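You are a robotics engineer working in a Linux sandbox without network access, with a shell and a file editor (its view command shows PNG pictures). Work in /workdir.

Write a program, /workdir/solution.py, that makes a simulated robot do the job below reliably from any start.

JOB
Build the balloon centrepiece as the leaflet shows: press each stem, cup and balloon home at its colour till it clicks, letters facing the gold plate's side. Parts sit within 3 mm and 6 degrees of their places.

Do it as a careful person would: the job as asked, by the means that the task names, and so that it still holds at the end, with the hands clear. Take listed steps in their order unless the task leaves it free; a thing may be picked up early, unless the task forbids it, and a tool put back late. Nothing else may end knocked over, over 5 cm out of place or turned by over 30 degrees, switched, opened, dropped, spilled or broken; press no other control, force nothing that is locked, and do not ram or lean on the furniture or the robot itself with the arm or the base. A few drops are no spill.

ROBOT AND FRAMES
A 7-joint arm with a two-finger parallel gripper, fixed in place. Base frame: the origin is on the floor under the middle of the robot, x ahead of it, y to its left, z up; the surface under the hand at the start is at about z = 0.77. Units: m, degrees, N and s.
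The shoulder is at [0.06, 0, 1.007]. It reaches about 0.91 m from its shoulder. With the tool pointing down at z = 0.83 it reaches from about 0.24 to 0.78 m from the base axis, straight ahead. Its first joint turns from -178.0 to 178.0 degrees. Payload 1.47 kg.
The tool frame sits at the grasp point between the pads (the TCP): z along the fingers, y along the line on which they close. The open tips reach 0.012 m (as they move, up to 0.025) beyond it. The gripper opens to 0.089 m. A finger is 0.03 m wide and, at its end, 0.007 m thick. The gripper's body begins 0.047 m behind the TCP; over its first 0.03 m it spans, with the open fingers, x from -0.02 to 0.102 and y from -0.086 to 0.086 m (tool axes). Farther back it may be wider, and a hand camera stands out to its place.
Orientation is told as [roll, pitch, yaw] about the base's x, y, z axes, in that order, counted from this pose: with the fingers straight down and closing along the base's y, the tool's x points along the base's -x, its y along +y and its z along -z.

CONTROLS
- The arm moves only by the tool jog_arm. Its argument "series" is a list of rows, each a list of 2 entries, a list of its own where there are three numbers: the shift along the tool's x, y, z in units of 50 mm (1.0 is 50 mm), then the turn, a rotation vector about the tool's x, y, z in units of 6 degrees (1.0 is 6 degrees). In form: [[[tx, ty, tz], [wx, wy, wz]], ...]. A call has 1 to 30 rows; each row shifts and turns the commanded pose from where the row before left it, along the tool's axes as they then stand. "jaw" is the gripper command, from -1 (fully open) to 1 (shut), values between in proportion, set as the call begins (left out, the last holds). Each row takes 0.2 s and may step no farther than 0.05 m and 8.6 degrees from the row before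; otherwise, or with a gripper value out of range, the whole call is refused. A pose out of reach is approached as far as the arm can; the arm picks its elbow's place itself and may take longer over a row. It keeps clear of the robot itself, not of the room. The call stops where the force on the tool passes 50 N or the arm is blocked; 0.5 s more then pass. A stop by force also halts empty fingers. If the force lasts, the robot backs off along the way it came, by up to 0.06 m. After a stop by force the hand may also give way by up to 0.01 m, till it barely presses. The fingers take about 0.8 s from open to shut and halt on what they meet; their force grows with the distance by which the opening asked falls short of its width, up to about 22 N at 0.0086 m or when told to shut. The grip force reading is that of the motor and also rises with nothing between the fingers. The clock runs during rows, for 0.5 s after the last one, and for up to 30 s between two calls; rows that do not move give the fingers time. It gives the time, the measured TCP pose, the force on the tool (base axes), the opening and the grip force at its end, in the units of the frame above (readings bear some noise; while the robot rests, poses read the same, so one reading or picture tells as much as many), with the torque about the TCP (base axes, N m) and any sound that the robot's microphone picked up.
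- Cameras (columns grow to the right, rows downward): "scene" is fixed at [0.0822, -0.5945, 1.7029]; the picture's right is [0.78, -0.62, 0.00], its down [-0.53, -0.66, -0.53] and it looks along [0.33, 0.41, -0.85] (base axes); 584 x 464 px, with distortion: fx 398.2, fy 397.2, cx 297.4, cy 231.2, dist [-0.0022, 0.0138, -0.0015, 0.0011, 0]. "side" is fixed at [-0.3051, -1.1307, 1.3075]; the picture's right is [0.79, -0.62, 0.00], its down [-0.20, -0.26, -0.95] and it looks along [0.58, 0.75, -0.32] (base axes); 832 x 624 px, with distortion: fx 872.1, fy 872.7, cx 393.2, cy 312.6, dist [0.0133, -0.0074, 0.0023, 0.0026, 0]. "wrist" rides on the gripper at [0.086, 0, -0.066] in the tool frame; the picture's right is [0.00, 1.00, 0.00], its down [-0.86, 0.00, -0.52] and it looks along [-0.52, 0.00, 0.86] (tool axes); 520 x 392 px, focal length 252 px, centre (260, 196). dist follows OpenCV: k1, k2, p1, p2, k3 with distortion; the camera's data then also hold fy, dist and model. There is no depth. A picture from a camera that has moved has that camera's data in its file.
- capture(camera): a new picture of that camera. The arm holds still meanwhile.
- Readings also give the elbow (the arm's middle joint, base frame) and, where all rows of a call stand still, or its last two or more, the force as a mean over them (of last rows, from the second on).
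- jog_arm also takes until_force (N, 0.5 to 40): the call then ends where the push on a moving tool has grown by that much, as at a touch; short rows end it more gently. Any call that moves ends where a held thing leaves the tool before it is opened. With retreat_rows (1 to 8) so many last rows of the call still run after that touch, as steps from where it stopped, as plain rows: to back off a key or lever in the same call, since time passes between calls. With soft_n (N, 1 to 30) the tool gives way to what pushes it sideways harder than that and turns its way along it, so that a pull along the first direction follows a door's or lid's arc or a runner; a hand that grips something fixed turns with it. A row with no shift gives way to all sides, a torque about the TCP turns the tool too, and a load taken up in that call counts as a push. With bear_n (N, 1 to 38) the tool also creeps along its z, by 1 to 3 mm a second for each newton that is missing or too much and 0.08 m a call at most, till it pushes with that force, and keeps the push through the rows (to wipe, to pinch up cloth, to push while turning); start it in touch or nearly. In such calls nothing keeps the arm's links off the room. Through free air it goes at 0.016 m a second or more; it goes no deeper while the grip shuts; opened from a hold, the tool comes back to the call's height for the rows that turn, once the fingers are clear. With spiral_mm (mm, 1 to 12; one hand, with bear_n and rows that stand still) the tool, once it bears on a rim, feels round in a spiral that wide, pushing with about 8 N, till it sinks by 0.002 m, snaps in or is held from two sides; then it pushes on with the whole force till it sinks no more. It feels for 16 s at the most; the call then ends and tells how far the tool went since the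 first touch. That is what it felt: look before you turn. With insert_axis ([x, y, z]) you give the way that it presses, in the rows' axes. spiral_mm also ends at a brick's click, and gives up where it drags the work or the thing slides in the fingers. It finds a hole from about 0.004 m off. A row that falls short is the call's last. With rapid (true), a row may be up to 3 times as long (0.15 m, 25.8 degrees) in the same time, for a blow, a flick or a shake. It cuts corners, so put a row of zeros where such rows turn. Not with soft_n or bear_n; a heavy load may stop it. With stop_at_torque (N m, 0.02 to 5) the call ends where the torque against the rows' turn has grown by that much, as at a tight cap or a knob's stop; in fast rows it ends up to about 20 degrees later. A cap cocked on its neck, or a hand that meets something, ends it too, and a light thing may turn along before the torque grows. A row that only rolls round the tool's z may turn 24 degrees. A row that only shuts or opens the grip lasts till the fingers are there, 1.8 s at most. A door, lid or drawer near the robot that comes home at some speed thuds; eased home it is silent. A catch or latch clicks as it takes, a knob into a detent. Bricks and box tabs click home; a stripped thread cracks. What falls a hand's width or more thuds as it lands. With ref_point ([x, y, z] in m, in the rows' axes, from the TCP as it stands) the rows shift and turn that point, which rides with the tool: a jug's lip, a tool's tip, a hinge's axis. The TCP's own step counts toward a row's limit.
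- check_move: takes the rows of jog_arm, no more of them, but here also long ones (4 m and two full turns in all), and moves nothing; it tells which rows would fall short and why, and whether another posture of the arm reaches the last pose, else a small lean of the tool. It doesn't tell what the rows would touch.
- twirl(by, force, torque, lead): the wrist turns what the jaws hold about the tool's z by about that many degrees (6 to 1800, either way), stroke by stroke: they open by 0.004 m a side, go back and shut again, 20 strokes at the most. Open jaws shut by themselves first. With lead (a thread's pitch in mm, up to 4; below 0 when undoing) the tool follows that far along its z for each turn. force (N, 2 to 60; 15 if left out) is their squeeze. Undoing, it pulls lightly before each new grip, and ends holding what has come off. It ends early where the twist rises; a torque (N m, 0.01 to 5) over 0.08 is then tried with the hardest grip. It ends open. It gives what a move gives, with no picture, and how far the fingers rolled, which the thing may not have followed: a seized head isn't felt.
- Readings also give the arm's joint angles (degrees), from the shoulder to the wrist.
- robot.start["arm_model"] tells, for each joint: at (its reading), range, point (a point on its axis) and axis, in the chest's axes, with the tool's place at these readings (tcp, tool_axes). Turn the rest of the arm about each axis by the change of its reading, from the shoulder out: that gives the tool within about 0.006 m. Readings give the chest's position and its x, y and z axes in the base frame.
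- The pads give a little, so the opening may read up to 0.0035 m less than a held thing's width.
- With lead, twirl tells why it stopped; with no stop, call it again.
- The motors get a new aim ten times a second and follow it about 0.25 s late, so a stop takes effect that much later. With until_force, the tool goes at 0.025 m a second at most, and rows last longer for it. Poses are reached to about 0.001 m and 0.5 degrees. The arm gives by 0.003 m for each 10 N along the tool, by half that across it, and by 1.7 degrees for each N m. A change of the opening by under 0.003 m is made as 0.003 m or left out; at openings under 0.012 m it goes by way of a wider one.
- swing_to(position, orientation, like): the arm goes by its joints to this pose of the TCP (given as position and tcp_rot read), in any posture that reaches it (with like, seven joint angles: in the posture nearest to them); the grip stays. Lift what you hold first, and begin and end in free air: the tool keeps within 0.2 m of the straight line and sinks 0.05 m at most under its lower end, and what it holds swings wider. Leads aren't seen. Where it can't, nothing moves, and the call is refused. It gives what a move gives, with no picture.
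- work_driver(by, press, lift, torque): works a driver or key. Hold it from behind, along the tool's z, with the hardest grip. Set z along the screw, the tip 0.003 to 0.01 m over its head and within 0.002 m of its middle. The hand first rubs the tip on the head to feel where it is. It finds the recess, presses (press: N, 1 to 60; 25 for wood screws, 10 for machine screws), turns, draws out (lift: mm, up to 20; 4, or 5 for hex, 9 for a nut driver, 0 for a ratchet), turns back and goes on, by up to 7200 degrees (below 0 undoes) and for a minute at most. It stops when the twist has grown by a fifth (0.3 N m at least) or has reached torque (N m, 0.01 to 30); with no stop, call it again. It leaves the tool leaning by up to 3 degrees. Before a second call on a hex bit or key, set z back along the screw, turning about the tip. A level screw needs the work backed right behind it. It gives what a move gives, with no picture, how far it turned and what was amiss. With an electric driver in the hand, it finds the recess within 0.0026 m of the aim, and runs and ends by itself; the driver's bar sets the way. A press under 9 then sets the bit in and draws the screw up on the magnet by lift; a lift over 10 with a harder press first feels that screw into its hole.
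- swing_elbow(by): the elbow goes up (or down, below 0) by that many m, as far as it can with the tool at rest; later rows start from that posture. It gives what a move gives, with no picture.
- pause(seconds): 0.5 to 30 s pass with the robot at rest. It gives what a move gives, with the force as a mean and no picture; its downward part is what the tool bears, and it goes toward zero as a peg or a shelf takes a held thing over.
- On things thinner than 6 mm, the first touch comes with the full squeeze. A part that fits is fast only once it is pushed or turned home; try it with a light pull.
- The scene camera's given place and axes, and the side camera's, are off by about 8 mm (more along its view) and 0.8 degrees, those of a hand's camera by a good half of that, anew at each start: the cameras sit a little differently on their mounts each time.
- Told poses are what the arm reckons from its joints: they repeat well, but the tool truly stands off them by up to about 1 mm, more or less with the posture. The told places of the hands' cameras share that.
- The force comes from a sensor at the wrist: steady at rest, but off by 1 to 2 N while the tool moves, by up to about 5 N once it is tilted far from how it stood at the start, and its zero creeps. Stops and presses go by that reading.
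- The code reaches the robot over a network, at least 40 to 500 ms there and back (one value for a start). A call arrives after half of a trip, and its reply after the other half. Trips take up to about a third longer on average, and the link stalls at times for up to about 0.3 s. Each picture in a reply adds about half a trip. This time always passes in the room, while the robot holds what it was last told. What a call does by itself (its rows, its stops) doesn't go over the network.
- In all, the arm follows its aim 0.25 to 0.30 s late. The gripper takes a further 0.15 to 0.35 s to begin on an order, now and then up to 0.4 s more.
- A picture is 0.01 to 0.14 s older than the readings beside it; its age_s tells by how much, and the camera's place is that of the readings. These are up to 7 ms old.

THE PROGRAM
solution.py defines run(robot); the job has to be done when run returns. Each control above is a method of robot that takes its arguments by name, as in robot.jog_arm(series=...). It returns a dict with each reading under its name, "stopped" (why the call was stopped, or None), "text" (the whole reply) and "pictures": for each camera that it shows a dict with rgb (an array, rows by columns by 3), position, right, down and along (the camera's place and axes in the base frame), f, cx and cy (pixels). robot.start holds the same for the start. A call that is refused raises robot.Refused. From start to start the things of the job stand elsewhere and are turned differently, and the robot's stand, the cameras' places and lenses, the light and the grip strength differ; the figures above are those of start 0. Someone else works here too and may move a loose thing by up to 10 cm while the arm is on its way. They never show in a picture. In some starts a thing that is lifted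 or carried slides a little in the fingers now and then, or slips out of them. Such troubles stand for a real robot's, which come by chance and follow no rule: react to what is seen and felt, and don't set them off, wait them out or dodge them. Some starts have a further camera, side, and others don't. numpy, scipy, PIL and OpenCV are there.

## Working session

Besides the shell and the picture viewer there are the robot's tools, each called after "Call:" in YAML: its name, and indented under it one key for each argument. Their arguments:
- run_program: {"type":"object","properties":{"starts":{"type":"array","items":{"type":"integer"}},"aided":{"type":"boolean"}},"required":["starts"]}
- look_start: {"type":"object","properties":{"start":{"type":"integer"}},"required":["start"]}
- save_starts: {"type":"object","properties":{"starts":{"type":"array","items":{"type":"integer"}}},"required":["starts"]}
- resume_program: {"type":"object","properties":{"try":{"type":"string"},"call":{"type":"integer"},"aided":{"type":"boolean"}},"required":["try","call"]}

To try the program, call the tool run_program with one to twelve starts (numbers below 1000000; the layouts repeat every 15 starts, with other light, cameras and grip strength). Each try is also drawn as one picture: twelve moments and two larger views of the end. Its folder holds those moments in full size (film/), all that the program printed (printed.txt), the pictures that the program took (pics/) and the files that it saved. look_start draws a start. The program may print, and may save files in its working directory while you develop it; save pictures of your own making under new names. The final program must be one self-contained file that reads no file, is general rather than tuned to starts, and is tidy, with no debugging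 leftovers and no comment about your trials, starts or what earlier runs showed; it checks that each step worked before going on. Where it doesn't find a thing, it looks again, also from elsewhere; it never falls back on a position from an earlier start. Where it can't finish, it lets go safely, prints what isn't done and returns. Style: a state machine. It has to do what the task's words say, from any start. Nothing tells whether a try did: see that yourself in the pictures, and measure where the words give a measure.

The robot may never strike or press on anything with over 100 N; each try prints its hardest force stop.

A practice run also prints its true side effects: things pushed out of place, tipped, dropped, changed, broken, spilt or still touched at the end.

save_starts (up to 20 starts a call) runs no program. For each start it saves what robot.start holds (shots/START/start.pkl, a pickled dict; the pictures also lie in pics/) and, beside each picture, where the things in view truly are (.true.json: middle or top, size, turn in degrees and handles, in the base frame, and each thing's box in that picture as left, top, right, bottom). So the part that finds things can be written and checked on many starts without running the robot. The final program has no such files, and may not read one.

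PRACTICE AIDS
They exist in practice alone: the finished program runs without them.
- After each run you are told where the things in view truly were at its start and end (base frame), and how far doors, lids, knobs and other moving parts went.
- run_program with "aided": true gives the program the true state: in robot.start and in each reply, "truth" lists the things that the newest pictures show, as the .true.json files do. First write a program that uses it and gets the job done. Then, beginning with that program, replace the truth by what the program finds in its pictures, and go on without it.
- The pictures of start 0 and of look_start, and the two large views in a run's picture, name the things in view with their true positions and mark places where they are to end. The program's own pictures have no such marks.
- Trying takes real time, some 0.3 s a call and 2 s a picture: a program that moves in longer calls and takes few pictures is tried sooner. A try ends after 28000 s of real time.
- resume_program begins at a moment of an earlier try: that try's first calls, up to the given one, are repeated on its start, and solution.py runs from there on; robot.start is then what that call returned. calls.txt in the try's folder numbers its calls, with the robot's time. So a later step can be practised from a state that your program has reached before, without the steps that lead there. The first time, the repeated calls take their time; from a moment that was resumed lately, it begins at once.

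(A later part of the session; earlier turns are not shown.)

```bash
cd /workdir && cat src/50_plan.py
```

```text
# ---------------------------------------------------------------------------------------------------
# Choosing grasps, postures and paths
# ---------------------------------------------------------------------------------------------------

BACK, RISE = 0.07, 0.035
SPINS = turn(UP, np.arange(24) * 15 * DEG)


def backed(tools, distance=BACK):
    return tools @ shift(-UP * distance)


def raised(tools, height=RISE):
    return shift(UP * height) @ tools


def short_of(value, enough):
    """A cost that is 0 where the value is enough and 1 where it is zero."""
    return np.maximum(1 - value / enough, 0) ** 2


def leaning(tilts):
    """Tool orientations that point down, lean by these degrees about the closing line, and face either way."""
    tilts = np.array(tilts) * DEG
    return np.vstack([aimed(np.c_[np.sin(tilts), 0 * tilts, -np.cos(tilts)], side * EY) for side in (1, -1)])


@dataclasses.dataclass
class Grasp:
    """The tool's pose and the pads' contact, both in the part's frame, with the part's width there."""
    tool: np.ndarray
    contact: np.ndarray
    width: float
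    opening: float


@dataclasses.dataclass
class Move:
    """A part to take, in its resting pose, and whether it goes straight to its place or is laid down first."""
    cost: float = np.inf
    part: Part = None
    direct: bool = False
    grasp: Grasp = None
    rest: np.ndarray = None
    posture: np.ndarray = None


class Grasps:
    """The ways to hold a part at one width: a table of orientations by places on the part and the pads.

    The pads either lie along a shaft (two heights on the part), or pinch it at one height, or at its two ends.
    """

    def __init__(self, part, width, opening, turns, bias=0.0, shaft=None, pinch=(0.0,)):
        self.width, self.opening, self.turns = width, opening, turns
        if shaft is None:
            spots = grid([np.mean(pinch) / MM], [0, -6, 6, -11, 11], [4, 5.5, 7, 9, 13, 18]) * MM
        else:
            heights = np.maximum(shaft[1] / MM - np.array([4, 9, 14, 19, 26, 45, 70]), shaft[0] / MM)
            spots = grid(np.unique(heights), [0, -10, 10], [3, 4.5, 6, 8, 11, 16]) * MM
        height, across, depth = spots.T
        self.contacts = shift(np.outer(height, UP)) @ turns[:, None]
        self.tools = self.contacts @ shift(np.c_[across, 0 * depth, depth - fingertip(width)])
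        touched = moved(inverse(self.tools), np.outer(pinch if shaft is None else np.arange(*shaft, MM), UP))
        inward = fingertip(width) - touched[..., 2]
        margins = np.min([0.015 - np.abs(touched[..., 0]), inward - 1.5 * MM, 0.039 - inward], 0)
        if shaft is None:
            weakness = np.where(margins.min(-1) > 0.4 * MM, 2 * short_of(margins.min(-1), 0.012), np.inf)
        else:
            length = np.sum(margins > 0.5 * MM, -1) * MM
            weakness = np.where(length > 4 * MM, 2 * short_of(length, 0.024) + 2 * (height - part.foot), np.inf)
        self.cost = bias + weakness + 0.4 * (1 + turns[:, None, 2, 2]) + 0.6 * np.abs(turns[:, None, 2, 1])
        if part.kind is Kind.BALLOON and width < LENS[0]:
            peg_hidden = unit((self.tools @ CAMERA)[..., :3, 3])[..., 2] > 0.25
            self.cost += 0.6 * peg_hidden
        fits = Gripper(width).gap(self.tools, part.balls) > -0.8 * MM
        for distance in (0, 0.012, 0.03):
            fits &= Gripper(opening).gap(backed(self.tools, distance), part.balls) > 1.5 * MM
        self.cost[~fits] = np.inf

    def grasp(self, way, spot):
        return Grasp(self.tools[way, spot], self.contacts[way, spot], self.width, self.opening)


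@functools.lru_cache(None)
def grasps_of(part):
    foot, top = part.foot, part.top
    tilts = leaning([0, 15, 30, 40, 50, 60, 70, 80, 90, 100, 115, 130, 145])
    skews = grid([-6, 0, 6], [0], [-20, -10, 0, 10, 20]) * DEG
    endwise = (aimed(EX, np.array([UP, -UP]))[:, None] @ turn(skews)).reshape(-1, 4, 4)
    if part.kind is Kind.STEM:
        shaft = (foot + 0.022, top - 0.001)
        found = [Grasps(part, 0.010, 0.022, tilts, 0, shaft), Grasps(part, 0.010, 0.015, tilts, 0.8, shaft),
                 Grasps(part, 0.0148, 0.023, tilts, 1, pinch=[foot + 0.0172]),
                 Grasps(part, 0.0072, 0.017, tilts, 1, (foot + 0.001, foot + 0.013))]
        if top - foot < 0.07:
            found.append(Grasps(part, 0.055, 0.064, endwise, 0.2, pinch=[foot, top]))
        return found
    if part.kind is Kind.CUP:
        return [Grasps(part, 0.0176, 0.031, tilts, 0, (foot + 0.001, -0.011)), Grasps(part, 0.0284, 0.039, tilts, 0.6),
                Grasps(part, 0.036, 0.046, endwise, 1, pinch=[foot, top])]
    edgewise = turn(EY, np.arange(-75, 76, 15) * DEG)[:, None] @ turn(UP, np.pi / 2) @ leaning(range(0, 151, 15))
    return [Grasps(part, 0.036, 0.048, tilts), Grasps(part, 0.0842, WIDE_OPEN, edgewise.reshape(-1, 4, 4), 0.4)]


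class Planner:
    def __init__(self, arm, room, parts):
        self.arm, self.room, self.parts = arm, room, parts
        self.random = np.random.default_rng(0)

    def balls(self, *without):
        return np.vstack([self.room.knobs] + [part.balls_at(part.pose) for part in self.parts
                                              if part.pose is not None and part not in without])

    def gaps(self, tools, width, balls, load=None):
        """How far the hand, with a load of balls, stays from the room and from other balls, up to 3 cm."""
        gripper, found = Gripper(width), [np.zeros((0, 2))]
        own = np.c_[gripper.points, np.zeros(len(gripper.points))]
        own = own if load is None else np.vstack([own, load])
        for batch in (tools[first:first + 128] for first in range(0, len(tools), 128)):
            points = moved(batch, own[:, :3])
            low, high = points.min((0, 1)) - 0.05, points.max((0, 1)) + 0.05
            near = balls[np.all((balls[:, :3] > low) & (balls[:, :3] < high), 1)]
            gap = gripper.gap(batch, near)
            if load is not None and len(near):
                between = cdist(points[:, -len(load):].reshape(-1, 3), near[:, :3]) - near[:, 3]
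                gap = np.minimum(gap, np.min(between.min(1).reshape(len(batch), -1) - load[:, 3], 1))
            found.append(np.c_[np.min(self.room.solid.within(low, high).distance(points) - own[:, 3], 1), gap])
        return np.minimum(np.vstack(found), 0.03).T

    def arm_gap(self, q, balls):
        centres, own = self.arm.body(q)
        parts = np.min(cdist(centres.reshape(-1, 3), balls[::4, :3]) - balls[::4, 3], 1) - 5 * MM
        gaps = np.minimum(self.room.solid.distance(centres), parts.reshape(centres.shape[:2]))
        return np.minimum(np.min(gaps - self.arm.RADII, 1), own)

    def access(self, tools, width, opening, balls):
        """The cost of coming to these poses open and leaving them upward shut, or the other way round."""
        cost = np.zeros(len(tools))
        steps = [(tools, opening, 0), (tools, width, 0)] + [(backed(tools, d), opening, d) for d in (0.01, 0.025, 0.045, BACK)]
        for poses, size, away in steps + [(raised(tools, d), width, d) for d in (0.015, RISE)]:
            left = np.isfinite(cost)
            room, parts = self.gaps(poses[left], size, balls) - away * 0.06
            squeeze = 0.5 * short_of(room, 3 * MM) + 1.5 * short_of(parts, 6 * MM)
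            cost[left] = np.maximum(cost[left], np.where((room > 0.7 * MM) & (parts > 0), squeeze, np.inf))
        return cost

    def postures(self, tools, balls, near=None):
        """For each pose, the best posture and its cost."""
        seeds = self.arm.seeds(tools)
        if near is not None:
            seeds = np.concatenate([seeds, np.tile(near, (len(tools), 1, 1))], 1)
        targets = np.repeat(tools, seeds.shape[1], 0)
        q, reached = self.arm.solve(targets, seeds.reshape(-1, 7), 16, 10)
        cost, gap = np.full(len(q), np.inf), self.arm_gap(q[reached], balls)
        cost[reached] = np.where(gap > 5 * MM, self.arm.strain(q[reached], targets[reached]) + short_of(gap, 0.04), np.inf)
        if near is not None:
            cost += 0.05 * norm(q - near, axis=1)
        best = np.arange(len(tools)) * seeds.shape[1] + cost.reshape(seeds.shape[:2]).argmin(1)
        return q[best], cost[best]

    def reach(self, tools, balls, near=None):
        """The cost of reaching each pose, and the postures backed off from it and raised above it."""
        cost, ends = np.full(len(tools), np.inf), np.zeros((2, len(tools), 7))
        chosen = np.flatnonzero(tools[:, 2, 2] < 0.3)
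        if len(chosen):
            q, cost[chosen] = self.postures(tools[chosen], balls, near)
            for end, targets in zip(ends, (backed(tools[chosen]), raised(tools[chosen]))):
                end[chosen], reached = self.arm.solve(targets, q, 6)
                reached &= (np.abs(end[chosen] - q).max(1) < 40 * DEG) & (self.arm_gap(end[chosen], balls) > 5 * MM)
                cost[chosen] += np.where(reached, 0.3 * self.arm.strain(end[chosen], targets), np.inf)
        return cost, ends[0], ends[1]

    def best(self, tools, cost, width, opening, balls, near):
        """The index of the best of these poses with its backed and raised postures, or None."""
        cost = cost + self.access(tools, width, opening, balls)
        order = np.argsort(cost)[:np.isfinite(cost).sum()]
        for batch in (order[first:first + 80] for first in range(0, len(order), 80)):
            strain, back, up = self.reach(tools[batch], balls, near)
            index = np.argmin(cost[batch] + strain)
            if np.isfinite(strain[index]):
                return batch[index], back[index], up[index]
        return None

    def seats(self, part):
        """The poses in which a part may be set in, and the cost of having to turn it afterwards."""
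        askew = np.abs(SPINS[:, 0, 1]) * (part.kind is Kind.BALLOON)
        return self.room.weight @ part.home @ SPINS, np.where(askew > 0.01, 0.7 + askew, 0)

    def pick(self, part, near, direct, without=()):
        """The best way to take a part; if direct, one that can also set it in.  Each failure adds some chance."""
        balls, best = self.balls(part, *without), Move()
        rests = part.pose @ (SPINS[::12] if part.kind is Kind.BALLOON else turn(UP, upper_spin(part.pose)) @ SPINS)
        seats, askew = self.seats(part)
        for grasps in grasps_of(part):
            typical = grasps.tools[np.arange(len(grasps.cost)), grasps.cost.argmin(1)]
            tools = rests @ grasps.tools[:, :, None]
            tips = moved(tools, grid([-0.015, 0.015], np.array([-1, 1]) * (grasps.opening / 2 + 0.007),
                                     [fingertip(grasps.opening)]))
            cost = np.where(tips[..., 2].min(-1) > self.room.table, grasps.cost[..., None], np.inf)
            cost += 0.4 * part.failures * self.random.random((len(typical), 1, len(rests)))
            way, rest = np.nonzero(np.isfinite(cost).any(1) & (tools[:, 0, :, 2, 2] < -0.3))
            taking, setting = np.full(cost.shape[::2], np.inf), np.zeros((len(typical), len(seats)))
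            taking[way, rest] = self.reach(tools[way, cost[way, :, rest].argmin(1), rest], balls)[0]
            ways = np.flatnonzero(np.isfinite(taking).any(1))
            if direct and len(ways):
                poses = (seats @ typical[ways, None]).reshape(-1, 4, 4)
                setting[ways] = self.reach(poses, balls)[0].reshape(len(ways), -1) + askew
            cost += taking[:, None]
            bound = cost.min(2) + setting.min(1)[:, None]
            order = np.argsort(bound, None)[:np.isfinite(bound).sum()]
            for batch in (order[first:first + 24] for first in range(0, len(order), 24)):
                way, spot = np.unravel_index(batch, bound.shape)
                if bound[way[0], spot[0]] > best.cost - 0.1:
                    break
                first, second = cost[way, spot], setting[way]
                left = first + second.min(1)[:, None] < best.cost
                first[left] += self.access(tools[way, spot][left], grasps.width, grasps.opening, balls)
                first[~left] = np.inf
                if direct:
                    left = second + first.min(1)[:, None] < best.cost
                    poses = seats @ grasps.tools[way, spot][:, None]
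                    second[left] += self.access(poses[left], grasps.width, grasps.opening, balls)
                    second[~left] = np.inf
                total = first.min(1) + second.min(1)
                index = total.argmin()
                if total[index] < best.cost:
                    grasp, rest = grasps.grasp(way[index], spot[index]), rests[first[index].argmin()]
                    strain, back, _ = self.reach((rest @ grasp.tool)[None], balls, near)
                    if np.isfinite(strain[0]):
                        best = Move(total[index], part, direct, grasp, rest, back[0])
        return best

    def loose(self, *without):
        return [part for part in self.parts if part.pose is not None and not part.mounted and part not in without]

    def lifting(self, part, grasp):
        """The pose to which a grasped part is lifted, on the line that least disturbs its neighbours."""
        tool = part.pose @ grasp.tool
        slants = np.vstack([np.zeros(3), circle(8) * 0.5, circle(8) * 1.1])
        if part.pose[2, 2] > 0.95:
            return raised(tool)
        ways = shift((UP + slants) * RISE * np.array([0.25, 0.5, 0.75, 1])[:, None, None]) @ tool
        gaps = self.gaps(ways.reshape(-1, 4, 4), grasp.width, self.balls(part), part.balls_at(inverse(grasp.tool)))
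        return ways[-1, np.argmax(np.minimum(gaps.min(0).reshape(4, -1).min(0), MM) - 2 * MM * norm(slants, axis=1))]

    def unblock(self, part, near, waiting=()):
        """A move that lays aside a part which keeps the hand from this one."""
        wish = self.pick(part, near, False, self.loose())
        if wish.part is None or len(waiting) > 2:
            return Move()
        tool, grasp = (wish.rest @ wish.grasp.tool)[None], wish.grasp
        for other in sorted(self.loose(part, *waiting), key=lambda other: norm(other.pose[:3, 3] - tool[0, :3, 3])):
            if self.access(tool, grasp.width, grasp.opening, other.balls_at(other.pose))[0] > 1:
                move = self.pick(other, near, False)
                move = move if move.part else self.unblock(other, near, (part, *waiting))
                if move.part:
                    return move
        return Move()

    def next_move(self, wanted, near):
        """What to do next to get one of the wanted parts to its place."""
        best = Move()
        for part in sorted(wanted, key=lambda part: (part.failures, -part.pose[2, 2])):
            best = min(best, self.pick(part, near, True), key=lambda move: move.cost)
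            if best.cost < 2:
                break
        if best.cost > 3:
            for part in wanted:
                move = self.pick(part, near, False)
                move.cost += 2 + 3 * part.parkings
                best = min(best, move, key=lambda move: move.cost)
        if best.cost > 4.5:
            for part in wanted:
                move = self.unblock(part, near)
                move.cost += 3 + (3 * move.part.parkings if move.part else 0)
                best = min(best, move, key=lambda move: move.cost)
        return best

    def setting(self, part, grasp, near):
        """The pose at which to set a held part in, and the posture above it; or None."""
        seats, askew = self.seats(part)
        found = self.best(seats @ grasp.tool, askew, grasp.width, grasp.opening, self.balls(part), near)
        return found and (seats[found[0]], found[2])

    def free_spots(self, part):
        """A few places on the table, well apart, where there is room for a part."""
        room = self.room
        spots = grid(room.front + np.arange(0.08, 0.45, 0.02), np.arange(room.right + 0.1, room.left, 0.02), [room.table])
        free = np.minimum(Boxes(room.solid.boxes[1:]).distance(spots), cdist(spots, self.balls(part)[:, :3]).min(1))
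        cost = (4 * short_of(free - part.top, 0.08) + 2 * np.abs(norm(spots[:, :2], axis=1) - 0.45)
                + 0.5 * norm(spots - part.pose[:3, 3], axis=1) + short_of(spots[:, 0] - room.front, 0.16))
        cost[free < part.top + 0.015] = np.inf
        for _ in range(4):
            if np.isfinite(cost.min()):
                spot = spots[cost.argmin()]
                cost[norm(spots - spot, axis=1) < 0.09] = np.inf
                yield spot

    def parking(self, part, grasp, near):
        """A pose on free table from which a held part can best be taken anew, and the posture above it; or None."""
        angles = grid(np.arange(-60, 61, 5), np.arange(-60, 61, 10)) * DEG
        tools = turn(EY, angles[:, 0]) @ turn(EX, angles[:, 1]) @ TOOL_DOWN
        rests = tools @ inverse(grasp.tool)
        lowest = np.minimum(moved(rests, part.corners)[..., 2].min(1) - MM,
                            moved(tools, Gripper(grasp.opening).points)[..., 2].min(1) - 2.5 * MM)
        heights = moved(rests, part.middle[None])[:, 0, 2] - lowest
        if part.kind is Kind.CUP:
            heights[rests[:, 2, 2] > 0.995] = 0.011
        flattest = np.argsort(heights)[[0, 1, 3, 8, 14, 24]]
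        headings = np.arctan2(rests[flattest, 1, 2], rests[flattest, 0, 2])
        rests = turn(UP, -headings) @ shift(-np.c_[rests[:, :2, 3], lowest])[flattest] @ rests[flattest]
        held, balls, best = part.pose, self.balls(part), (np.inf, None)
        for rank, (spot, aside) in enumerate(itertools.product(self.free_spots(part), (0, 70, -70))):
            heading = np.arctan2(spot[1], spot[0]) + np.pi + (aside + np.array([0, 20, -20])) * DEG
            poses = (shift(spot) @ turn(UP, heading)[:, None] @ rests).reshape(-1, 4, 4)
            found = self.best(poses @ grasp.tool, np.tile(150 * heights[flattest], 3), grasp.width, grasp.opening, balls, near)
            if found:
                part.pose = poses[found[0]]
                cost = min(self.pick(part, near, True).cost, 9) + 150 * heights[flattest[found[0] % len(flattest)]]
                best = min(best, (cost - 150 * heights.min(), (part.pose, found[2])), key=lambda choice: choice[0])
                part.pose = held
            if best[0] < 1.8 + 0.3 * rank:
                break
        return best[1]

    def pressing(self, part, near):
        """A pose of the tool in its lean on top of a part, the opening for it, and the backed posture; or None."""
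        opening = 0.018 if part.kind is Kind.CUP else 0.0
        turns = (SPINS[:, None] @ leaning([0, 12, 24, 36])).reshape(-1, 4, 4)
        edge = np.c_[-0.014 * np.sign(np.round(turns[:, 2, 0], 3)), np.zeros(len(turns)), np.full(len(turns), fingertip(opening))]
        tools = shift(moved(part.pose, UP[None] * part.top)) @ turns @ shift(-edge)
        cost = 0.6 * (edge[:, 0] != 0) + 3 * (1 + turns[:, 2, 2])
        found = self.best(tools, cost, opening, opening, self.balls(part), near)
        return found and (tools[found[0]], opening, found[1])

    def twisting(self, part, angle, near):
        """A grasp from which a set balloon can be turned about its peg, and the backed posture; or None."""
        grasps, balls = grasps_of(part)[0], self.balls(part)
        way, spot = np.nonzero(np.isfinite(grasps.cost) & (grasps.turns[:, None, 2, 2] < -0.7))
        tools = (part.pose @ SPINS[::12, None] @ grasps.tools[way, spot]).reshape(-1, 4, 4)
        cost = np.tile(grasps.cost[way, spot] + 6 * (1 + grasps.turns[way, 2, 2]), 2)
        for share in (0.5, 1):
            turned = part.pose @ turn(UP, angle * share) @ inverse(part.pose) @ tools
            cost += self.access(turned, grasps.width, grasps.opening, balls) / 2
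        cost += self.reach(turned, balls)[0]
        found = self.best(tools, cost, grasps.width, grasps.opening, balls, near)
        return found and (tools[found[0]], grasps, found[1])

    def viewpoint(self, target, eye, roll, near, width, load=None, without=()):
        """A posture from which the camera sees the target from about this offset, turned as asked (or any way)."""
        ways = np.vstack([unit(eye), directions(160)])
        ways = ways[(angle_between(ways, eye) < 40 * DEG) & (ways[:, 2] > 0.3)]
        balls = self.balls(*without)
        toward = balls[:, :3] - target
        along = ways @ toward.T
        in_line = (norm(toward - along[..., None] * ways[:, None], axis=-1) < balls[:, 3] + 0.01) & (along > 0.05)
        hidden = in_line.any(1) | self.room.screens.hide(target + UP * 0.005, target + ways * norm(eye))
        way, far, spin = grid(range(len(ways)), range(2), range(8)).T
        down = circle(8)[spin] @ turn(UP, np.pi + (roll or 0))[:3, :3].T
        cameras = aimed(-ways[way], down, target + ways[way] * (norm(eye) + 0.06 * far[:, None]))
        tools = cameras @ inverse(CAMERA)
        cost = 2 * angle_between(ways, eye)[way] + 1.5 * hidden[way] + 0.5 * far
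        if roll is not None:
            cost += 0.5 * np.minimum(spin, 8 - spin)
        cost[self.gaps(tools, width, balls, load).min(0) < 0.025] = np.inf
        order = np.argsort(cost)[:np.isfinite(cost).sum()]
        for batch in (order[first:first + 60] for first in range(0, len(order), 60)):
            q, strain = self.postures(tools[batch], balls, near)
            index = np.argmin(cost[batch] + 0.5 * strain + 0.1 * norm(q - near, axis=1))
            if np.isfinite(strain[index]):
                return q[index]
        return None

    def route(self, start, goal, width, load=None, without=()):
        """Postures that lead from the start to the goal by free straight moves of the joints, or None."""
        balls = self.balls(*without)

        def gap(q):
            return np.minimum(self.gaps(self.arm.chain(q)[0], width, balls, load).min(0), self.arm_gap(q, balls) + 0.01)

        def is_free(a, b):
            q = np.linspace(a, b, int(norm(b - a) / (1.5 * DEG)) + 2)
            needed = np.min([0.6 * least + 0.02 * norm(q - end, axis=1) - MM for end, least in zip(ends, tight)], 0)
            return all(np.all(gap(q[first::3]) > np.minimum(needed[first::3], 0.02)) for first in (1, 0, 2) if len(q) > first)

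        ends = np.array([start, goal])
        tight, places = gap(ends), self.arm.chain(ends)[0][:, :3, 3]
        share, lift = grid([0, 0.33, 0.67, 1], [0.04, 0.1, 0.2]).T[..., None]
        between = start + share * (goal - start)
        tools = self.arm.chain(between)[0]
        tools[:, :3, 3] = places[0] + share * (places[1] - places[0]) + lift * UP
        tools[:, 0, 3] -= lift[:, 0] * np.clip(2 * (tools[:, 0, 3] - 0.55), 0, 0.6)
        lifted, reached = self.arm.solve(tools, between)
        share, lean = grid([0, 0.5, 1], [-15 * DEG, -35 * DEG]).T[..., None]
        nodes = np.vstack([ends, lifted[reached], start + share * (goal - start) + lean * np.eye(7)[1]])
        for _ in range(4):
            nodes = np.vstack([ends, np.clip(nodes[2:], self.arm.low + 4 * DEG, self.arm.high - 4 * DEG)])
            nodes = nodes[np.r_[True, True, gap(nodes[2:]) > np.minimum(tight.min(), 0.02)]]
            places = self.arm.chain(nodes)[0][:, :3, 3]
            path = shortest_path(cdist(places, places) + 0.1 * cdist(nodes, nodes) + 0.03, lambda pair: is_free(*nodes[pair]))
            if path:
                return nodes[path]
            nodes = np.vstack([nodes, self.random.choice(nodes, 20) + self.random.normal(0, 20 * DEG, (20, 7))])
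        return None


def shortest_path(lengths, is_free):
    """The nodes on the shortest way from node 0 to node 1 along free links, or None."""
    queue, visited = [(0, 0, [0])], set()
    while queue:
        _, spent, path = heapq.heappop(queue)
        if path[-1] in visited or len(path) > 1 and not is_free(path[-2:]):
            continue
        if path[-1] == 1:
            return path
        visited.add(path[-1])
        for node in set(range(len(lengths))) - visited:
            further = spent + lengths[path[-1], node]
            heapq.heappush(queue, (further + lengths[node, 1], further, path + [node]))
    return None


def upper_spin(T):
    """The turn about a round part's axis that makes its y axis level."""
    return np.arctan2(T[2, 1], T[2, 0])
```

```bash
cd /workdir && cat src/30_vision.py src/35_room.py
```

```text
# ---------------------------------------------------------------------------------------------------
# Pictures and outline fitting
# ---------------------------------------------------------------------------------------------------

class Camera:
    """What all wrist pictures share: how the camera truly sits on its mount, and its white balance."""

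    def __init__(self):
        self.mount, self.gains = np.eye(4), np.ones(3, np.float32)
        self.room = None


class View:
    def __init__(self, picture, camera, fingers=()):
        self.camera, self.raw, self.fingers = camera, picture["rgb"], fingers
        self.told = aimed(picture["along"], picture["down"], picture["position"])
        self.focal, self.centre = picture["f"], np.array([picture["cx"], picture["cy"]])
        self.size = self.raw.shape[1::-1]
        self.classify()

    def classify(self):
        """Gives each pixel its likeliest label, and a bit for each colour that it might show."""
        self.rgb = self.raw.astype(np.float32) / 255 * self.camera.gains
        hue, saturation, value = cv2.split(cv2.cvtColor(cv2.GaussianBlur(self.rgb, (0, 0), 0.6), cv2.COLOR_RGB2HSV))
        chroma = saturation * value
        # Wood and orange differ by hue alone, at a hue that rises with brightness.
        self.warmth = (hue + 60) % 360 - 60 - (saturation - 0.7) * 8 - np.interp(
            value, [0.12, 0.25, 0.37, 0.52, 0.65, 0.75, 0.9], [8, 15, 20.5, 23, 24.8, 26, 27.2]).astype(np.float32)
        self.saturation = saturation

        def band(low, high, least):
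            return ((hue - low) % 360 < high - low) & (saturation > least) & (chroma > 0.035)

        orange = (self.warmth < 0) | ((value > 0.78) & (saturation > 0.73) & (hue < 33))
        likely = {WHITE: (saturation < 0.2) & (value > 0.3),
                  DARK: (value <= 0.3) & (chroma < 0.075),
                  PINK: band(325, 366, 0.2) & (value > 0.25),
                  ORANGE: orange & (band(10, 40, 0.42) & (value > 0.3) | band(2, 40, 0.85) & (value > 0.15)),
                  TEAL: band(135, 196, 0.3), PURPLE: band(252, 312, 0.35), BLUE: band(200, 238, 0.35)}
        possible = {WHITE: (saturation < 0.3) & (value > 0.25), PINK: band(315, 376, 0.15) & (value > 0.15),
                    ORANGE: orange & band(0, 40, 0.3), TEAL: band(65, 198, 0.15), PURPLE: band(248, 355, 0.2),
                    BLUE: band(198, 275, 0.14)}
        self.label, self.maybe = np.full(hue.shape, OTHER, np.uint8), np.zeros(hue.shape, np.uint8)
        for label, mask in likely.items():
            self.label[mask] = label
        for label, mask in possible.items():
            self.maybe[mask] |= 1 << label
        for corners in self.fingers:
            self.blank_out(corners)

    def blank_out(self, corners, colour=None):
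        """Marks as unknown what a convex thing covers (of one colour only, if given)."""
        local = moved(inverse(self.pose), corners)
        local = local[local[:, 2] > 0.02]
        if len(local) > 2:
            mask = np.zeros_like(self.label)
            cv2.fillConvexPoly(mask, cv2.convexHull(np.rint(self.pixels(local)).astype(np.int32)), 1)
            mask = (cv2.dilate(mask, np.ones((5, 5))) > 0) & (True if colour is None else self.label == colour)
            self.label, self.maybe = np.where(mask, np.uint8(DARK), self.label), self.maybe * ~mask

    def without(self, parts):
        """A copy of this view in which these parts, given with their poses, are unknown."""
        view = copy.copy(self)
        for part, T in parts:
            view.blank_out(moved(T, part.corners))
        return view

    @property
    def pose(self):
        return self.told @ self.camera.mount

    def pixels(self, local):
        return local[..., :2] / np.maximum(local[..., 2:], 0.01) * self.focal + self.centre

    def project(self, points):
        return self.pixels(moved(inverse(self.pose), points))

    def inside(self, pixels, border=0):
        return np.all((pixels >= border) & (pixels <= np.array(self.size) - 1 - border), -1)

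    def labels_at(self, pixels):
        at = np.clip(np.rint(pixels).astype(int), 0, np.array(self.size) - 1)
        return np.where(self.inside(pixels), self.label[at[..., 1], at[..., 0]], DARK)

    def level(self, picture, corner, step, shape, border=0):
        """A picture of this view laid onto a level grid (rows along x) that begins at the given corner."""
        T = inverse(self.pose)
        lens = np.array([[self.focal, 0, self.centre[0]], [0, self.focal, self.centre[1]], [0, 0, 1]])
        warp = lens @ np.c_[T[:3, 1] * step, T[:3, 0] * step, moved(T, corner[None])[0]]
        flags = cv2.WARP_INVERSE_MAP | (cv2.INTER_NEAREST if picture.dtype == np.uint8 else cv2.INTER_LINEAR)
        laid = cv2.warpPerspective(picture, warp, (int(shape[1]), int(shape[0])), flags=flags, borderValue=border)
        depths = warp[2, 2] + np.add.outer(warp[2, 1] * np.arange(shape[0]), warp[2, 0] * np.arange(shape[1]))
        laid[depths < 0.03] = border
        return laid

    def on_level(self, pixels, height):
        """Where the rays through these pixels meet a level plane."""
        T = self.pose
        rays = np.c_[(pixels - self.centre) / self.focal, np.ones(len(pixels))] @ T[:3, :3].T
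        return T[:3, 3] + rays * ((height - T[2, 3]) / rays[:, 2:])


def facing(points, eye):
    """How squarely the eye looks at these points of a balloon's faces (a cosine)."""
    return np.sum(unit(points / LENS ** 2) * unit(eye - points), -1)


def outline(shape, to_view, view):
    """Points of the shape on its visible outline, with their outward picture normals and colours."""
    pieces = list(shape.pieces)
    eye = inverse(to_view)[:3, 3]
    if shape.lens is not None:
        far = eye / LENS
        rim = circle(64) @ aimed(far, [0.3, 0.5, 0.8])[:3, :3].T * np.sqrt(max(1 - 1 / (far @ far), 0))
        pieces.append(((rim + far / (far @ far)) * LENS, shape.lens))
    hulls = []
    for corners, colour in pieces:
        local = moved(to_view, corners)
        pixels = view.pixels(local)
        if local[:, 2].min() < 0.02 or not view.inside(pixels).any():
            continue
        order = cv2.convexHull(pixels.astype(np.float32), returnPoints=False)[:, 0]
        if len(order) < 3:
            continue
        after = np.roll(order, -1)
        sides = pixels[after] - pixels[order]
        lengths = np.maximum(norm(sides, axis=1), 1e-6)
        normals = sides[:, ::-1] * [1, -1] / lengths[:, None]
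        ends = np.cumsum(lengths)
        step = max(1.5, ends[-1] / 110)
        along = np.arange(step / 2, ends[-1], step)
        side = np.searchsorted(ends, along)
        part = 1 - (ends[side] - along) / lengths[side]
        near, far = local[order[side], 2], local[after[side], 2]
        part = (part * near / (part * near + (1 - part) * far))[:, None]
        points = corners[order[side]] * (1 - part) + corners[after[side]] * part
        hulls.append((points, normals[side], colour, normals, np.sum(normals * pixels[order], 1)))
    found = [(np.zeros((0, 3)), np.zeros((0, 2)), np.zeros(0, int))]
    for hull in hulls:
        points, normals, colour = hull[:3]
        pixels = view.pixels(moved(to_view, points))
        keep = view.inside(pixels, 3)
        for other in hulls:
            if other is not hull:
                keep &= np.max(pixels @ other[3].T - other[4], 1) > 0.7
        found.append((points[keep], normals[keep], np.full(keep.sum(), colour)))
    if shape.letter is not None:
        points, ahead, _ = shape.letter
        pixels = view.pixels(moved(to_view, points))
        normals = unit(view.pixels(moved(to_view, ahead)) - pixels)[:, ::-1] * [1, -1]
        keep = view.inside(pixels, 3) & (facing(points, eye) > 0.4)
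        found.append((points[keep], normals[keep], np.full(keep.sum(), WHITE)))
    return [np.concatenate(column) for column in zip(*found)]


def find_edges(view, pixels, normals, colours, reach):
    """How far along each normal the colour ends (NaN where it does not), and where other things hide it."""
    steps = np.arange(-np.ceil(reach) - 2, np.ceil(reach) + 2.1, 0.5)
    line = (pixels[:, None] + steps[:, None] * normals[:, None]).astype(np.float32)
    rgb = cv2.remap(view.rgb, line, None, cv2.INTER_CUBIC, borderMode=cv2.BORDER_REPLICATE)
    label = cv2.remap(view.label, line, None, cv2.INTER_NEAREST, borderValue=DARK)
    slope = norm(rgb[:, 2:] - rgb[:, :-2], axis=2)
    before, peak, after = slope[:, 2:-4], slope[:, 3:-3], slope[:, 4:-2]
    own = (cv2.remap(view.maybe, line, None, cv2.INTER_NEAREST) >> colours[:, None] & 1).astype(bool)
    ends = (own[:, :-8] | own[:, 1:-7] | own[:, 2:-6]) & (label[:, 8:] != colours[:, None]) & (label[:, 8:] != DARK)
    steps = steps[4:-4]
    merit = np.sqrt(peak) * ends * (peak >= before) * (peak >= after) / (1 + (steps / reach) ** 2 * 3)
    at = np.arange(len(pixels)), merit.argmax(1)
    fine = 0.25 * (after[at] - before[at]) / np.maximum(2 * peak[at] - before[at] - after[at], 1e-6)
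    bleed = np.where(colours == WHITE, -0.1, 0.18)
    middle = label.shape[1] // 2
    inner, outer = label[:, middle - 4], label[:, middle + 4]
    covered = (inner < WHITE) & (inner != colours) & (colours != WHITE) & ~own[:, middle - 4]
    return np.where(merit[at] > 0.1, steps[at[1]] + fine + bleed, np.nan), covered | (outer == DARK)


def equations(shape, T, view, reach):
    """Normal equations for steps of the shape's pose and of the camera's mount, from one view.

    Also counts the outline points that are in the frame, in sight, and on a matching edge, and of
    the last two kinds the white ones.
    """
    to_view = inverse(view.pose) @ T
    points, normals, colours = outline(shape, to_view, view)
    in_frame = len(points)
    if view.camera.room and in_frame:
        shown = ~view.camera.room.screens.hide(view.pose[:3, 3], moved(T, points))
        points, normals, colours = points[shown], normals[shown], colours[shown]
    if len(points) < 6:
        return np.zeros((12, 12)), np.zeros(12), np.array([in_frame, 0, 0, 0, 0])
    local = moved(to_view, points)
    reach = np.clip(reach * view.focal / np.median(local[:, 2]), 2, 40)
    gaps, hidden = find_edges(view, view.pixels(local), normals, colours, reach)
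    weights = np.nan_to_num(np.maximum(1 - (gaps / (reach + 0.5)) ** 2, 0) ** 2 / (1 + (3 * gaps / reach) ** 2))
    gaps = np.nan_to_num(gaps, nan=99)
    matched = np.exp(-(gaps / 1.4) ** 2)
    pull = np.c_[normals, -np.sum(normals * local[:, :2], 1) / local[:, 2]] * view.focal / local[:, 2:]
    own = pull @ to_view[:3, :3]
    # The last three columns take up what all edges of one picture share: a bias and a small shift.
    rows = np.c_[own, np.cross(points, own), -pull, -np.cross(local, pull), np.ones(len(pull)), normals]
    weighted = rows.T * weights / 0.7 ** 2
    H, g = weighted @ rows, weighted @ gaps
    shared = H[:12, 12:] @ np.linalg.inv(H[12:, 12:] + np.diag(1 / np.array([0.25, 0.3, 0.3]) ** 2))
    in_sight, white = (matched > 0.3) | ~hidden, colours == WHITE
    counts = np.array([in_frame, in_sight.sum(), matched.sum(), in_sight[white].sum(), matched[white].sum()])
    return H[:12, :12] - shared @ H[12:, :12], g[:12] - shared @ g[12:], counts


def fit(shape, guess, covariance, views, reach, rounds=(1, 1, 0.7, 0.5, 0.35, 0.25, 0.15, 0, 0)):
    """The pose that suits both the guess and the views: (pose, covariance, matched share of the outline)."""
    T, prior = guess, np.linalg.inv(covariance)
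    for reach in reach * np.array(rounds):
        H, g, counts = (sum(column) for column in zip(*(equations(shape, T, view, reach) for view in views)))
        H = H[:6, :6] + prior
        T = nudged(T, np.linalg.solve(H, g[:6] + prior @ offset(T, guess)))
    share = counts[2] / max(counts[1], counts[0] * 0.45, 20)
    if shape.letter is not None and len(views) > 1:
        share = min(share, 0.2 + counts[4] / max(counts[3], 40))
    return T, np.linalg.inv(H), share


def calibrate(camera, bodies, views, reach):
    """Fits the camera's mount together with the poses of bodies, given as (shape, guess, covariance)."""
    poses = [guess for _, guess, _ in bodies]
    mount_prior = np.linalg.inv(spread(10 * MM, 1 * DEG))
    for reach in reach * np.array([1, 1, 0.7, 0.5, 0.3, 0.15, 0, 0]):
        H_mount, g_mount, links = mount_prior.copy(), mount_prior @ offset(camera.mount, np.eye(4)), []
        for (shape, guess, covariance), T in zip(bodies, poses):
            H, g, _ = (sum(column) for column in zip(*(equations(shape, T, view, reach) for view in views)))
            prior = np.linalg.inv(covariance)
            link = np.linalg.solve(H[:6, :6] + prior, np.c_[H[:6, 6:], g[:6] + prior @ offset(T, guess)])
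            H_mount += H[6:, 6:] - H[6:, :6] @ link[:, :6]
            g_mount += g[6:] - H[6:, :6] @ link[:, 6]
            links.append(link)
        step = np.linalg.solve(H_mount, g_mount)
        camera.mount = nudged(camera.mount, step)
        poses = [nudged(T, link[:, 6] - link[:, :6] @ step) for T, link in zip(poses, links)]
    return poses


# ---------------------------------------------------------------------------------------------------
# The table and what stands on it
# ---------------------------------------------------------------------------------------------------

TABLE = 0.77
TABLE_LOW, TABLE_HIGH = np.array([0.15, -0.75]), np.array([1.0, 0.7])


def box(low, high, frame=np.eye(4)):
    low, high = np.array(low, float), np.array(high, float)
    return frame @ shift((low + high) / 2), np.abs(high - low) / 2


class Boxes:
    def __init__(self, boxes):
        self.boxes = boxes
        into = inverse(np.array([T for T, _ in boxes]))
        self.axes = into[:, :3, :3].transpose(2, 1, 0).reshape(3, -1).astype(np.float32)
        self.origins = into[:, :3, 3].T.astype(np.float32)
        self.halves = np.array([half for _, half in boxes], np.float32).T

    def within(self, low, high):
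        """The first box and those that may reach between two corners."""
        beyond = np.maximum(np.abs(self.local((low + high) / 2)) - self.halves, 0)
        extent = (np.abs(self.axes.T) @ (high - low) / 2).reshape(3, -1)
        return Boxes([self.boxes[0]] + list(itertools.compress(self.boxes[1:], np.all(beyond < extent, 0)[1:])))

    def local(self, points):
        flat = points.reshape(-1, 3).astype(np.float32) @ self.axes
        return flat.reshape(points.shape + (len(self.boxes),)) + self.origins

    def distance(self, points):
        """The distance from each point to the nearest box (below zero inside it)."""
        beyond = np.abs(self.local(points)) - self.halves
        return np.min(norm(np.maximum(beyond, 0), axis=-2) + np.minimum(beyond.max(-2), 0), -1)

    def hide(self, eye, points):
        """Whether a box stands between the eye and each point."""
        start = self.local(eye)
        rays = self.local(points + unit(eye - points) * 2 * MM) - start
        rays = np.where(np.abs(rays) < 1e-7, 1e-7, rays)
        a, b = (-self.halves - start) / rays, (self.halves - start) / rays
        return np.any(np.maximum(np.minimum(a, b).max(-2), 0) < np.minimum(np.maximum(a, b).min(-2), 1), -1)


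class Map:
    """What the views agree on at the table's level: a hue and a saturation for each cell."""

    STEP = 2.5 * MM
    LOW, SIZE = np.array([0.1, -0.85]), (390, 680)

    def __init__(self, views, height):
        corner = np.r_[self.LOW, height]

        def laid(name, border=0):
            return np.array([view.level(getattr(view, name), corner, self.STEP, self.SIZE, border) for view in views])

        labels, rgb = laid("label", DARK), laid("rgb")
        self.warmth = self.quantile(np.clip(laid("warmth"), 0, 20), labels == OTHER, 0.5)
        self.saturation = self.quantile(laid("saturation"), labels != DARK, 0.7, 1.0)
        self.seen = np.any(labels != DARK, 0)
        lit = ndimage.minimum_filter(labels != DARK, (1, 5, 5))
        self.edges = [self.quantile(norm(np.roll(rgb, 1, axis) - np.roll(rgb, -1, axis), axis=-1), lit, 0.3, 0.0)
                      for axis in (1, 2)]
        self.places = (self.LOW + grid(*map(np.arange, self.SIZE)) * self.STEP).reshape(self.SIZE + (2,))

    @staticmethod
    def quantile(layers, valid, share, default=np.nan):
        rank = np.rint(share * (valid.sum(0) - 1)).astype(int)
        ranked = np.take_along_axis(np.sort(np.where(valid, layers, np.inf), 0), np.maximum(rank, 0)[None], 0)[0]
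        return np.where(np.isfinite(ranked), ranked, default)

    def within(self, frame, half):
        local = (self.places - frame[:2, 3]) @ frame[:2, :2]
        return np.all(np.abs(local) < half[:2], -1)

    def match(self, values, inner, outer, limit, headings):
        """The level pose at which the values at the inner points most exceed those at the outer ones."""
        def scores(candidates):
            frames = turn(UP, candidates[:, 2])[:, :2, :2].swapaxes(1, 2)
            cells = [(candidates[:, None, :2] + points @ frames - self.LOW) / self.STEP for points in (inner, outer)]
            a, b = (cv2.remap(values, at[..., ::-1].astype(np.float32), None, cv2.INTER_LINEAR, borderValue=np.nan)
                    for at in cells)
            return np.nan_to_num(np.clip((a - b) / limit, -1, 1)).mean(1)

        values = values.astype(np.float32)
        found = []
        for heading in headings:
            candidates = grid(np.arange(0.25, 0.9, 0.006), np.arange(-0.6, 0.6, 0.006), [heading])
            found.append(candidates[scores(candidates).argmax()])
        found = np.array(found)
        best = found[scores(found).argmax()]
        for width in (1, 0.3):
            near = np.linspace(-width, width, 9)
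            candidates = best + grid(near * 0.006, near * 0.006, near * 3 * DEG)
            fits = scores(candidates)
            best = candidates[fits > fits.max() - 0.004].mean(0)
        return shift([best[0], best[1], 0]) @ turn(UP, best[2]), fits.max()

    def plate(self, values, half):
        """A rack's plate, which is yellower than the table.  Its y axis points away from the robot."""
        along = np.linspace(-0.92, 0.92, 12)
        rim = np.vstack([grid(along, [-1, 1]), grid([-1, 1], along)])
        outward = np.where(np.abs(rim) == 1, rim, 0) * 4.5 * MM
        return self.match(values, rim * half - outward, rim * half + outward, 7.0, np.arange(-135, -44, 3) * DEG)

    def board(self, values, half_width):
        """The foot of the leaflet: a white strip with table before it and at both its ends."""
        along = np.linspace(-0.95, 0.95, 20) * half_width
        ends = grid([-1, 1], np.linspace(0.004, 0.016, 5))
        inner = np.vstack([grid(along, [0.005]), ends * [half_width - 0.008, 1]])
        outer = np.vstack([grid(along, [-0.005]), ends * [half_width + 0.018, 1]])
        return self.match(values, inner, outer, 1.0, np.arange(-135, -44, 2) * DEG)

    def line(self, axis, span, low, high):
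        """The place, between low and high along an axis, of the clearest edge that runs through a span."""
        places = self.LOW[axis] + np.arange(self.SIZE[axis]) * self.STEP
        strength = np.sum(np.minimum(self.edges[axis], 0.08) * span, 1 - axis) / np.maximum(span.sum(1 - axis), 20)
        return places[np.argmax(strength * (places > low) * (places < high))]


class Room:
    """Boxes for the table, the wall, the weight, the racks, the leaflet and other tall things."""

    def __init__(self):
        self.table, self.weight = TABLE, np.eye(4)
        self.low_things, self.tall_things, self.racks = [], [], []
        self.front = self.back = self.right = self.left = None
        self.keep_above(0.29)

    def keep_above(self, height):
        """Keeps the hand this high over the table, while what stands there is not yet known."""
        self.unknown = [box((0.25, -1, 0), (2, 1, self.table + height))] if height else []
        self.place_weight(self.weight)

    def place_weight(self, weight):
        self.weight = weight
        half = WEIGHT_SIZE / 2
        self.weight_box = box(-half * [1, 1, 2], half * [1, 1, 0], weight)
        self.solid = Boxes([box((-2, -2, 0), (2, 2, self.table)), self.weight_box]
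                           + self.low_things + self.tall_things + self.unknown)
        corners = [moved(T, grid([-1, 1], [-1, 1], [1]) * half) for T, half in self.solid.boxes[1:]]
        self.knobs = np.c_[np.vstack(corners), np.zeros(4 * len(corners))]
        self.screens = Boxes([self.weight_box] + self.low_things[:6] + self.tall_things[:1])

    def find_racks(self, plan):
        """Finds the two racks, with their rails and pegs; tells whether both were seen clearly."""
        level = shift(UP * self.table)
        warmth = np.where(plan.within(self.weight, WEIGHT_SIZE / 2 + 0.006), np.nan, plan.warmth)
        balloon_rack, first = plan.plate(warmth, np.array([0.099, 0.119]))
        warmth[plan.within(balloon_rack, np.array([0.099, 0.119]))] = np.nan
        stem_rack, second = plan.plate(warmth, np.array([0.104, 0.079]))
        self.racks = stem_rack, balloon_rack = level @ stem_rack, level @ balloon_rack
        self.low_things = [box((-0.099, -0.119, 0), (0.099, 0.119, 0.008), balloon_rack),
                           box((-0.104, -0.079, 0), (0.104, 0.079, 0.008), stem_rack),
                           box((-0.1, 0.032, 0), (0.1, 0.068, 0.026), stem_rack)]
        self.low_things += [box((-0.08, y - 0.015, 0), (0.08, y + 0.015, 0.026), balloon_rack) for y in (-0.09, 0, 0.09)]
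        self.low_things += [box((x - 0.004, -0.044, 0), (x + 0.004, -0.036, 0.018), stem_rack)
                            for x in np.arange(-2, 3) * 0.04]
        self.place_weight(self.weight)
        return min(first, second) > 0.3

    def find_bounds(self, plan):
        """Finds the leaflet, the table's edges and tall things; tells whether the leaflet was seen clearly."""
        unknown = plan.within(self.weight, WEIGHT_SIZE / 2 + 0.01) | ~plan.seen
        leaflet, score = plan.board(np.where(unknown, np.nan, cv2.blur(1.0 * (plan.saturation < 0.3), (3, 3))), 0.21)
        self.leaflet = leaflet = shift(UP * self.table) @ leaflet
        corners = np.vstack([moved(T, grid([-1, 1], [-1, 1], [0]) * half) for T, half in self.low_things[:2]])
        (near, right, _), (_, left, _) = corners.min(0), corners.max(0)
        x, y = plan.places[..., 0], plan.places[..., 1]
        self.front = plan.line(0, (y > right) & (y < left), 0.15, near - 0.008)
        wood = plan.seen & (plan.saturation > 0.45) & (plan.warmth < 9) & (y > right) & (y < left + 0.1)
        self.back = max(x[wood.sum(1) > 30, 0].max(initial=0), leaflet[0, 3] + 0.17)
        self.right = plan.line(1, (x > self.front) & (x < self.back), -0.8, right + 0.004)
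        self.left = left + 0.1
        self.tall_things = [box((-0.212, 0, 0), (0.212, 0.05, 0.305), leaflet @ turn(EX, -28 * DEG)),
                            box((-0.212, 0.1, 0), (0.212, 0.2, 0.15), leaflet),
                            box((self.back - 0.005, -2, 0), (2, 2, 3)), box((self.back - 0.22, -2, 1.42), (2, 2, 3)),
                            box((0.2, -2, 0), (2, self.right - 0.2, 1.2))]
        grey = ~unknown & (plan.saturation < 0.25) & (x > self.front) & (x < self.back - 0.03) & (y > self.right)
        blobs, count = ndimage.label(ndimage.minimum_filter(ndimage.maximum_filter(grey, 5), 17))
        for blob in range(1, count + 1):
            places = plan.places[blobs == blob]
            # Glare looks grey too, but it does not reach the back of the table, where the tall things stand.
            if len(places) > 300 and places[:, 0].max() > leaflet[0, 3] + 0.05 and not np.any(
                    plan.within(leaflet, np.array([0.21, 0.2]))[blobs == blob]):
                low, high = places.min(0) - 0.02, places.max(0) + 0.1
                self.tall_things.append(box((*low, 0), (*high, self.table + 0.5)))
        self.place_weight(self.weight)
        return score > 0.5

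    def is_free(self, points):
        """Whether a loose part's colour could truly be at these points, unlike a disc's or a printed one."""
        return Boxes([self.weight_box] + self.tall_things[:2]).distance(points) > 5 * MM

    def can_hold(self, part, T):
        """Whether a loose part could be resting at this pose."""
        balls = part.balls_at(T)
        middle = moved(T, part.middle[None])
        return self.is_free(middle)[0] and -0.008 < np.min(balls[:, 2] - balls[:, 3]) - self.table < 0.06


    def settled(self, part, T):
        """A part's pose, lifted if need be so that it does not sink into the table or a rack's plate."""
        corners = moved(T, part.corners)
        sunk = -Boxes(self.solid.boxes[:1] + self.low_things[:2]).distance(corners).min()
        return shift(UP * np.clip(sunk, 0, 3 * MM)) @ T
```

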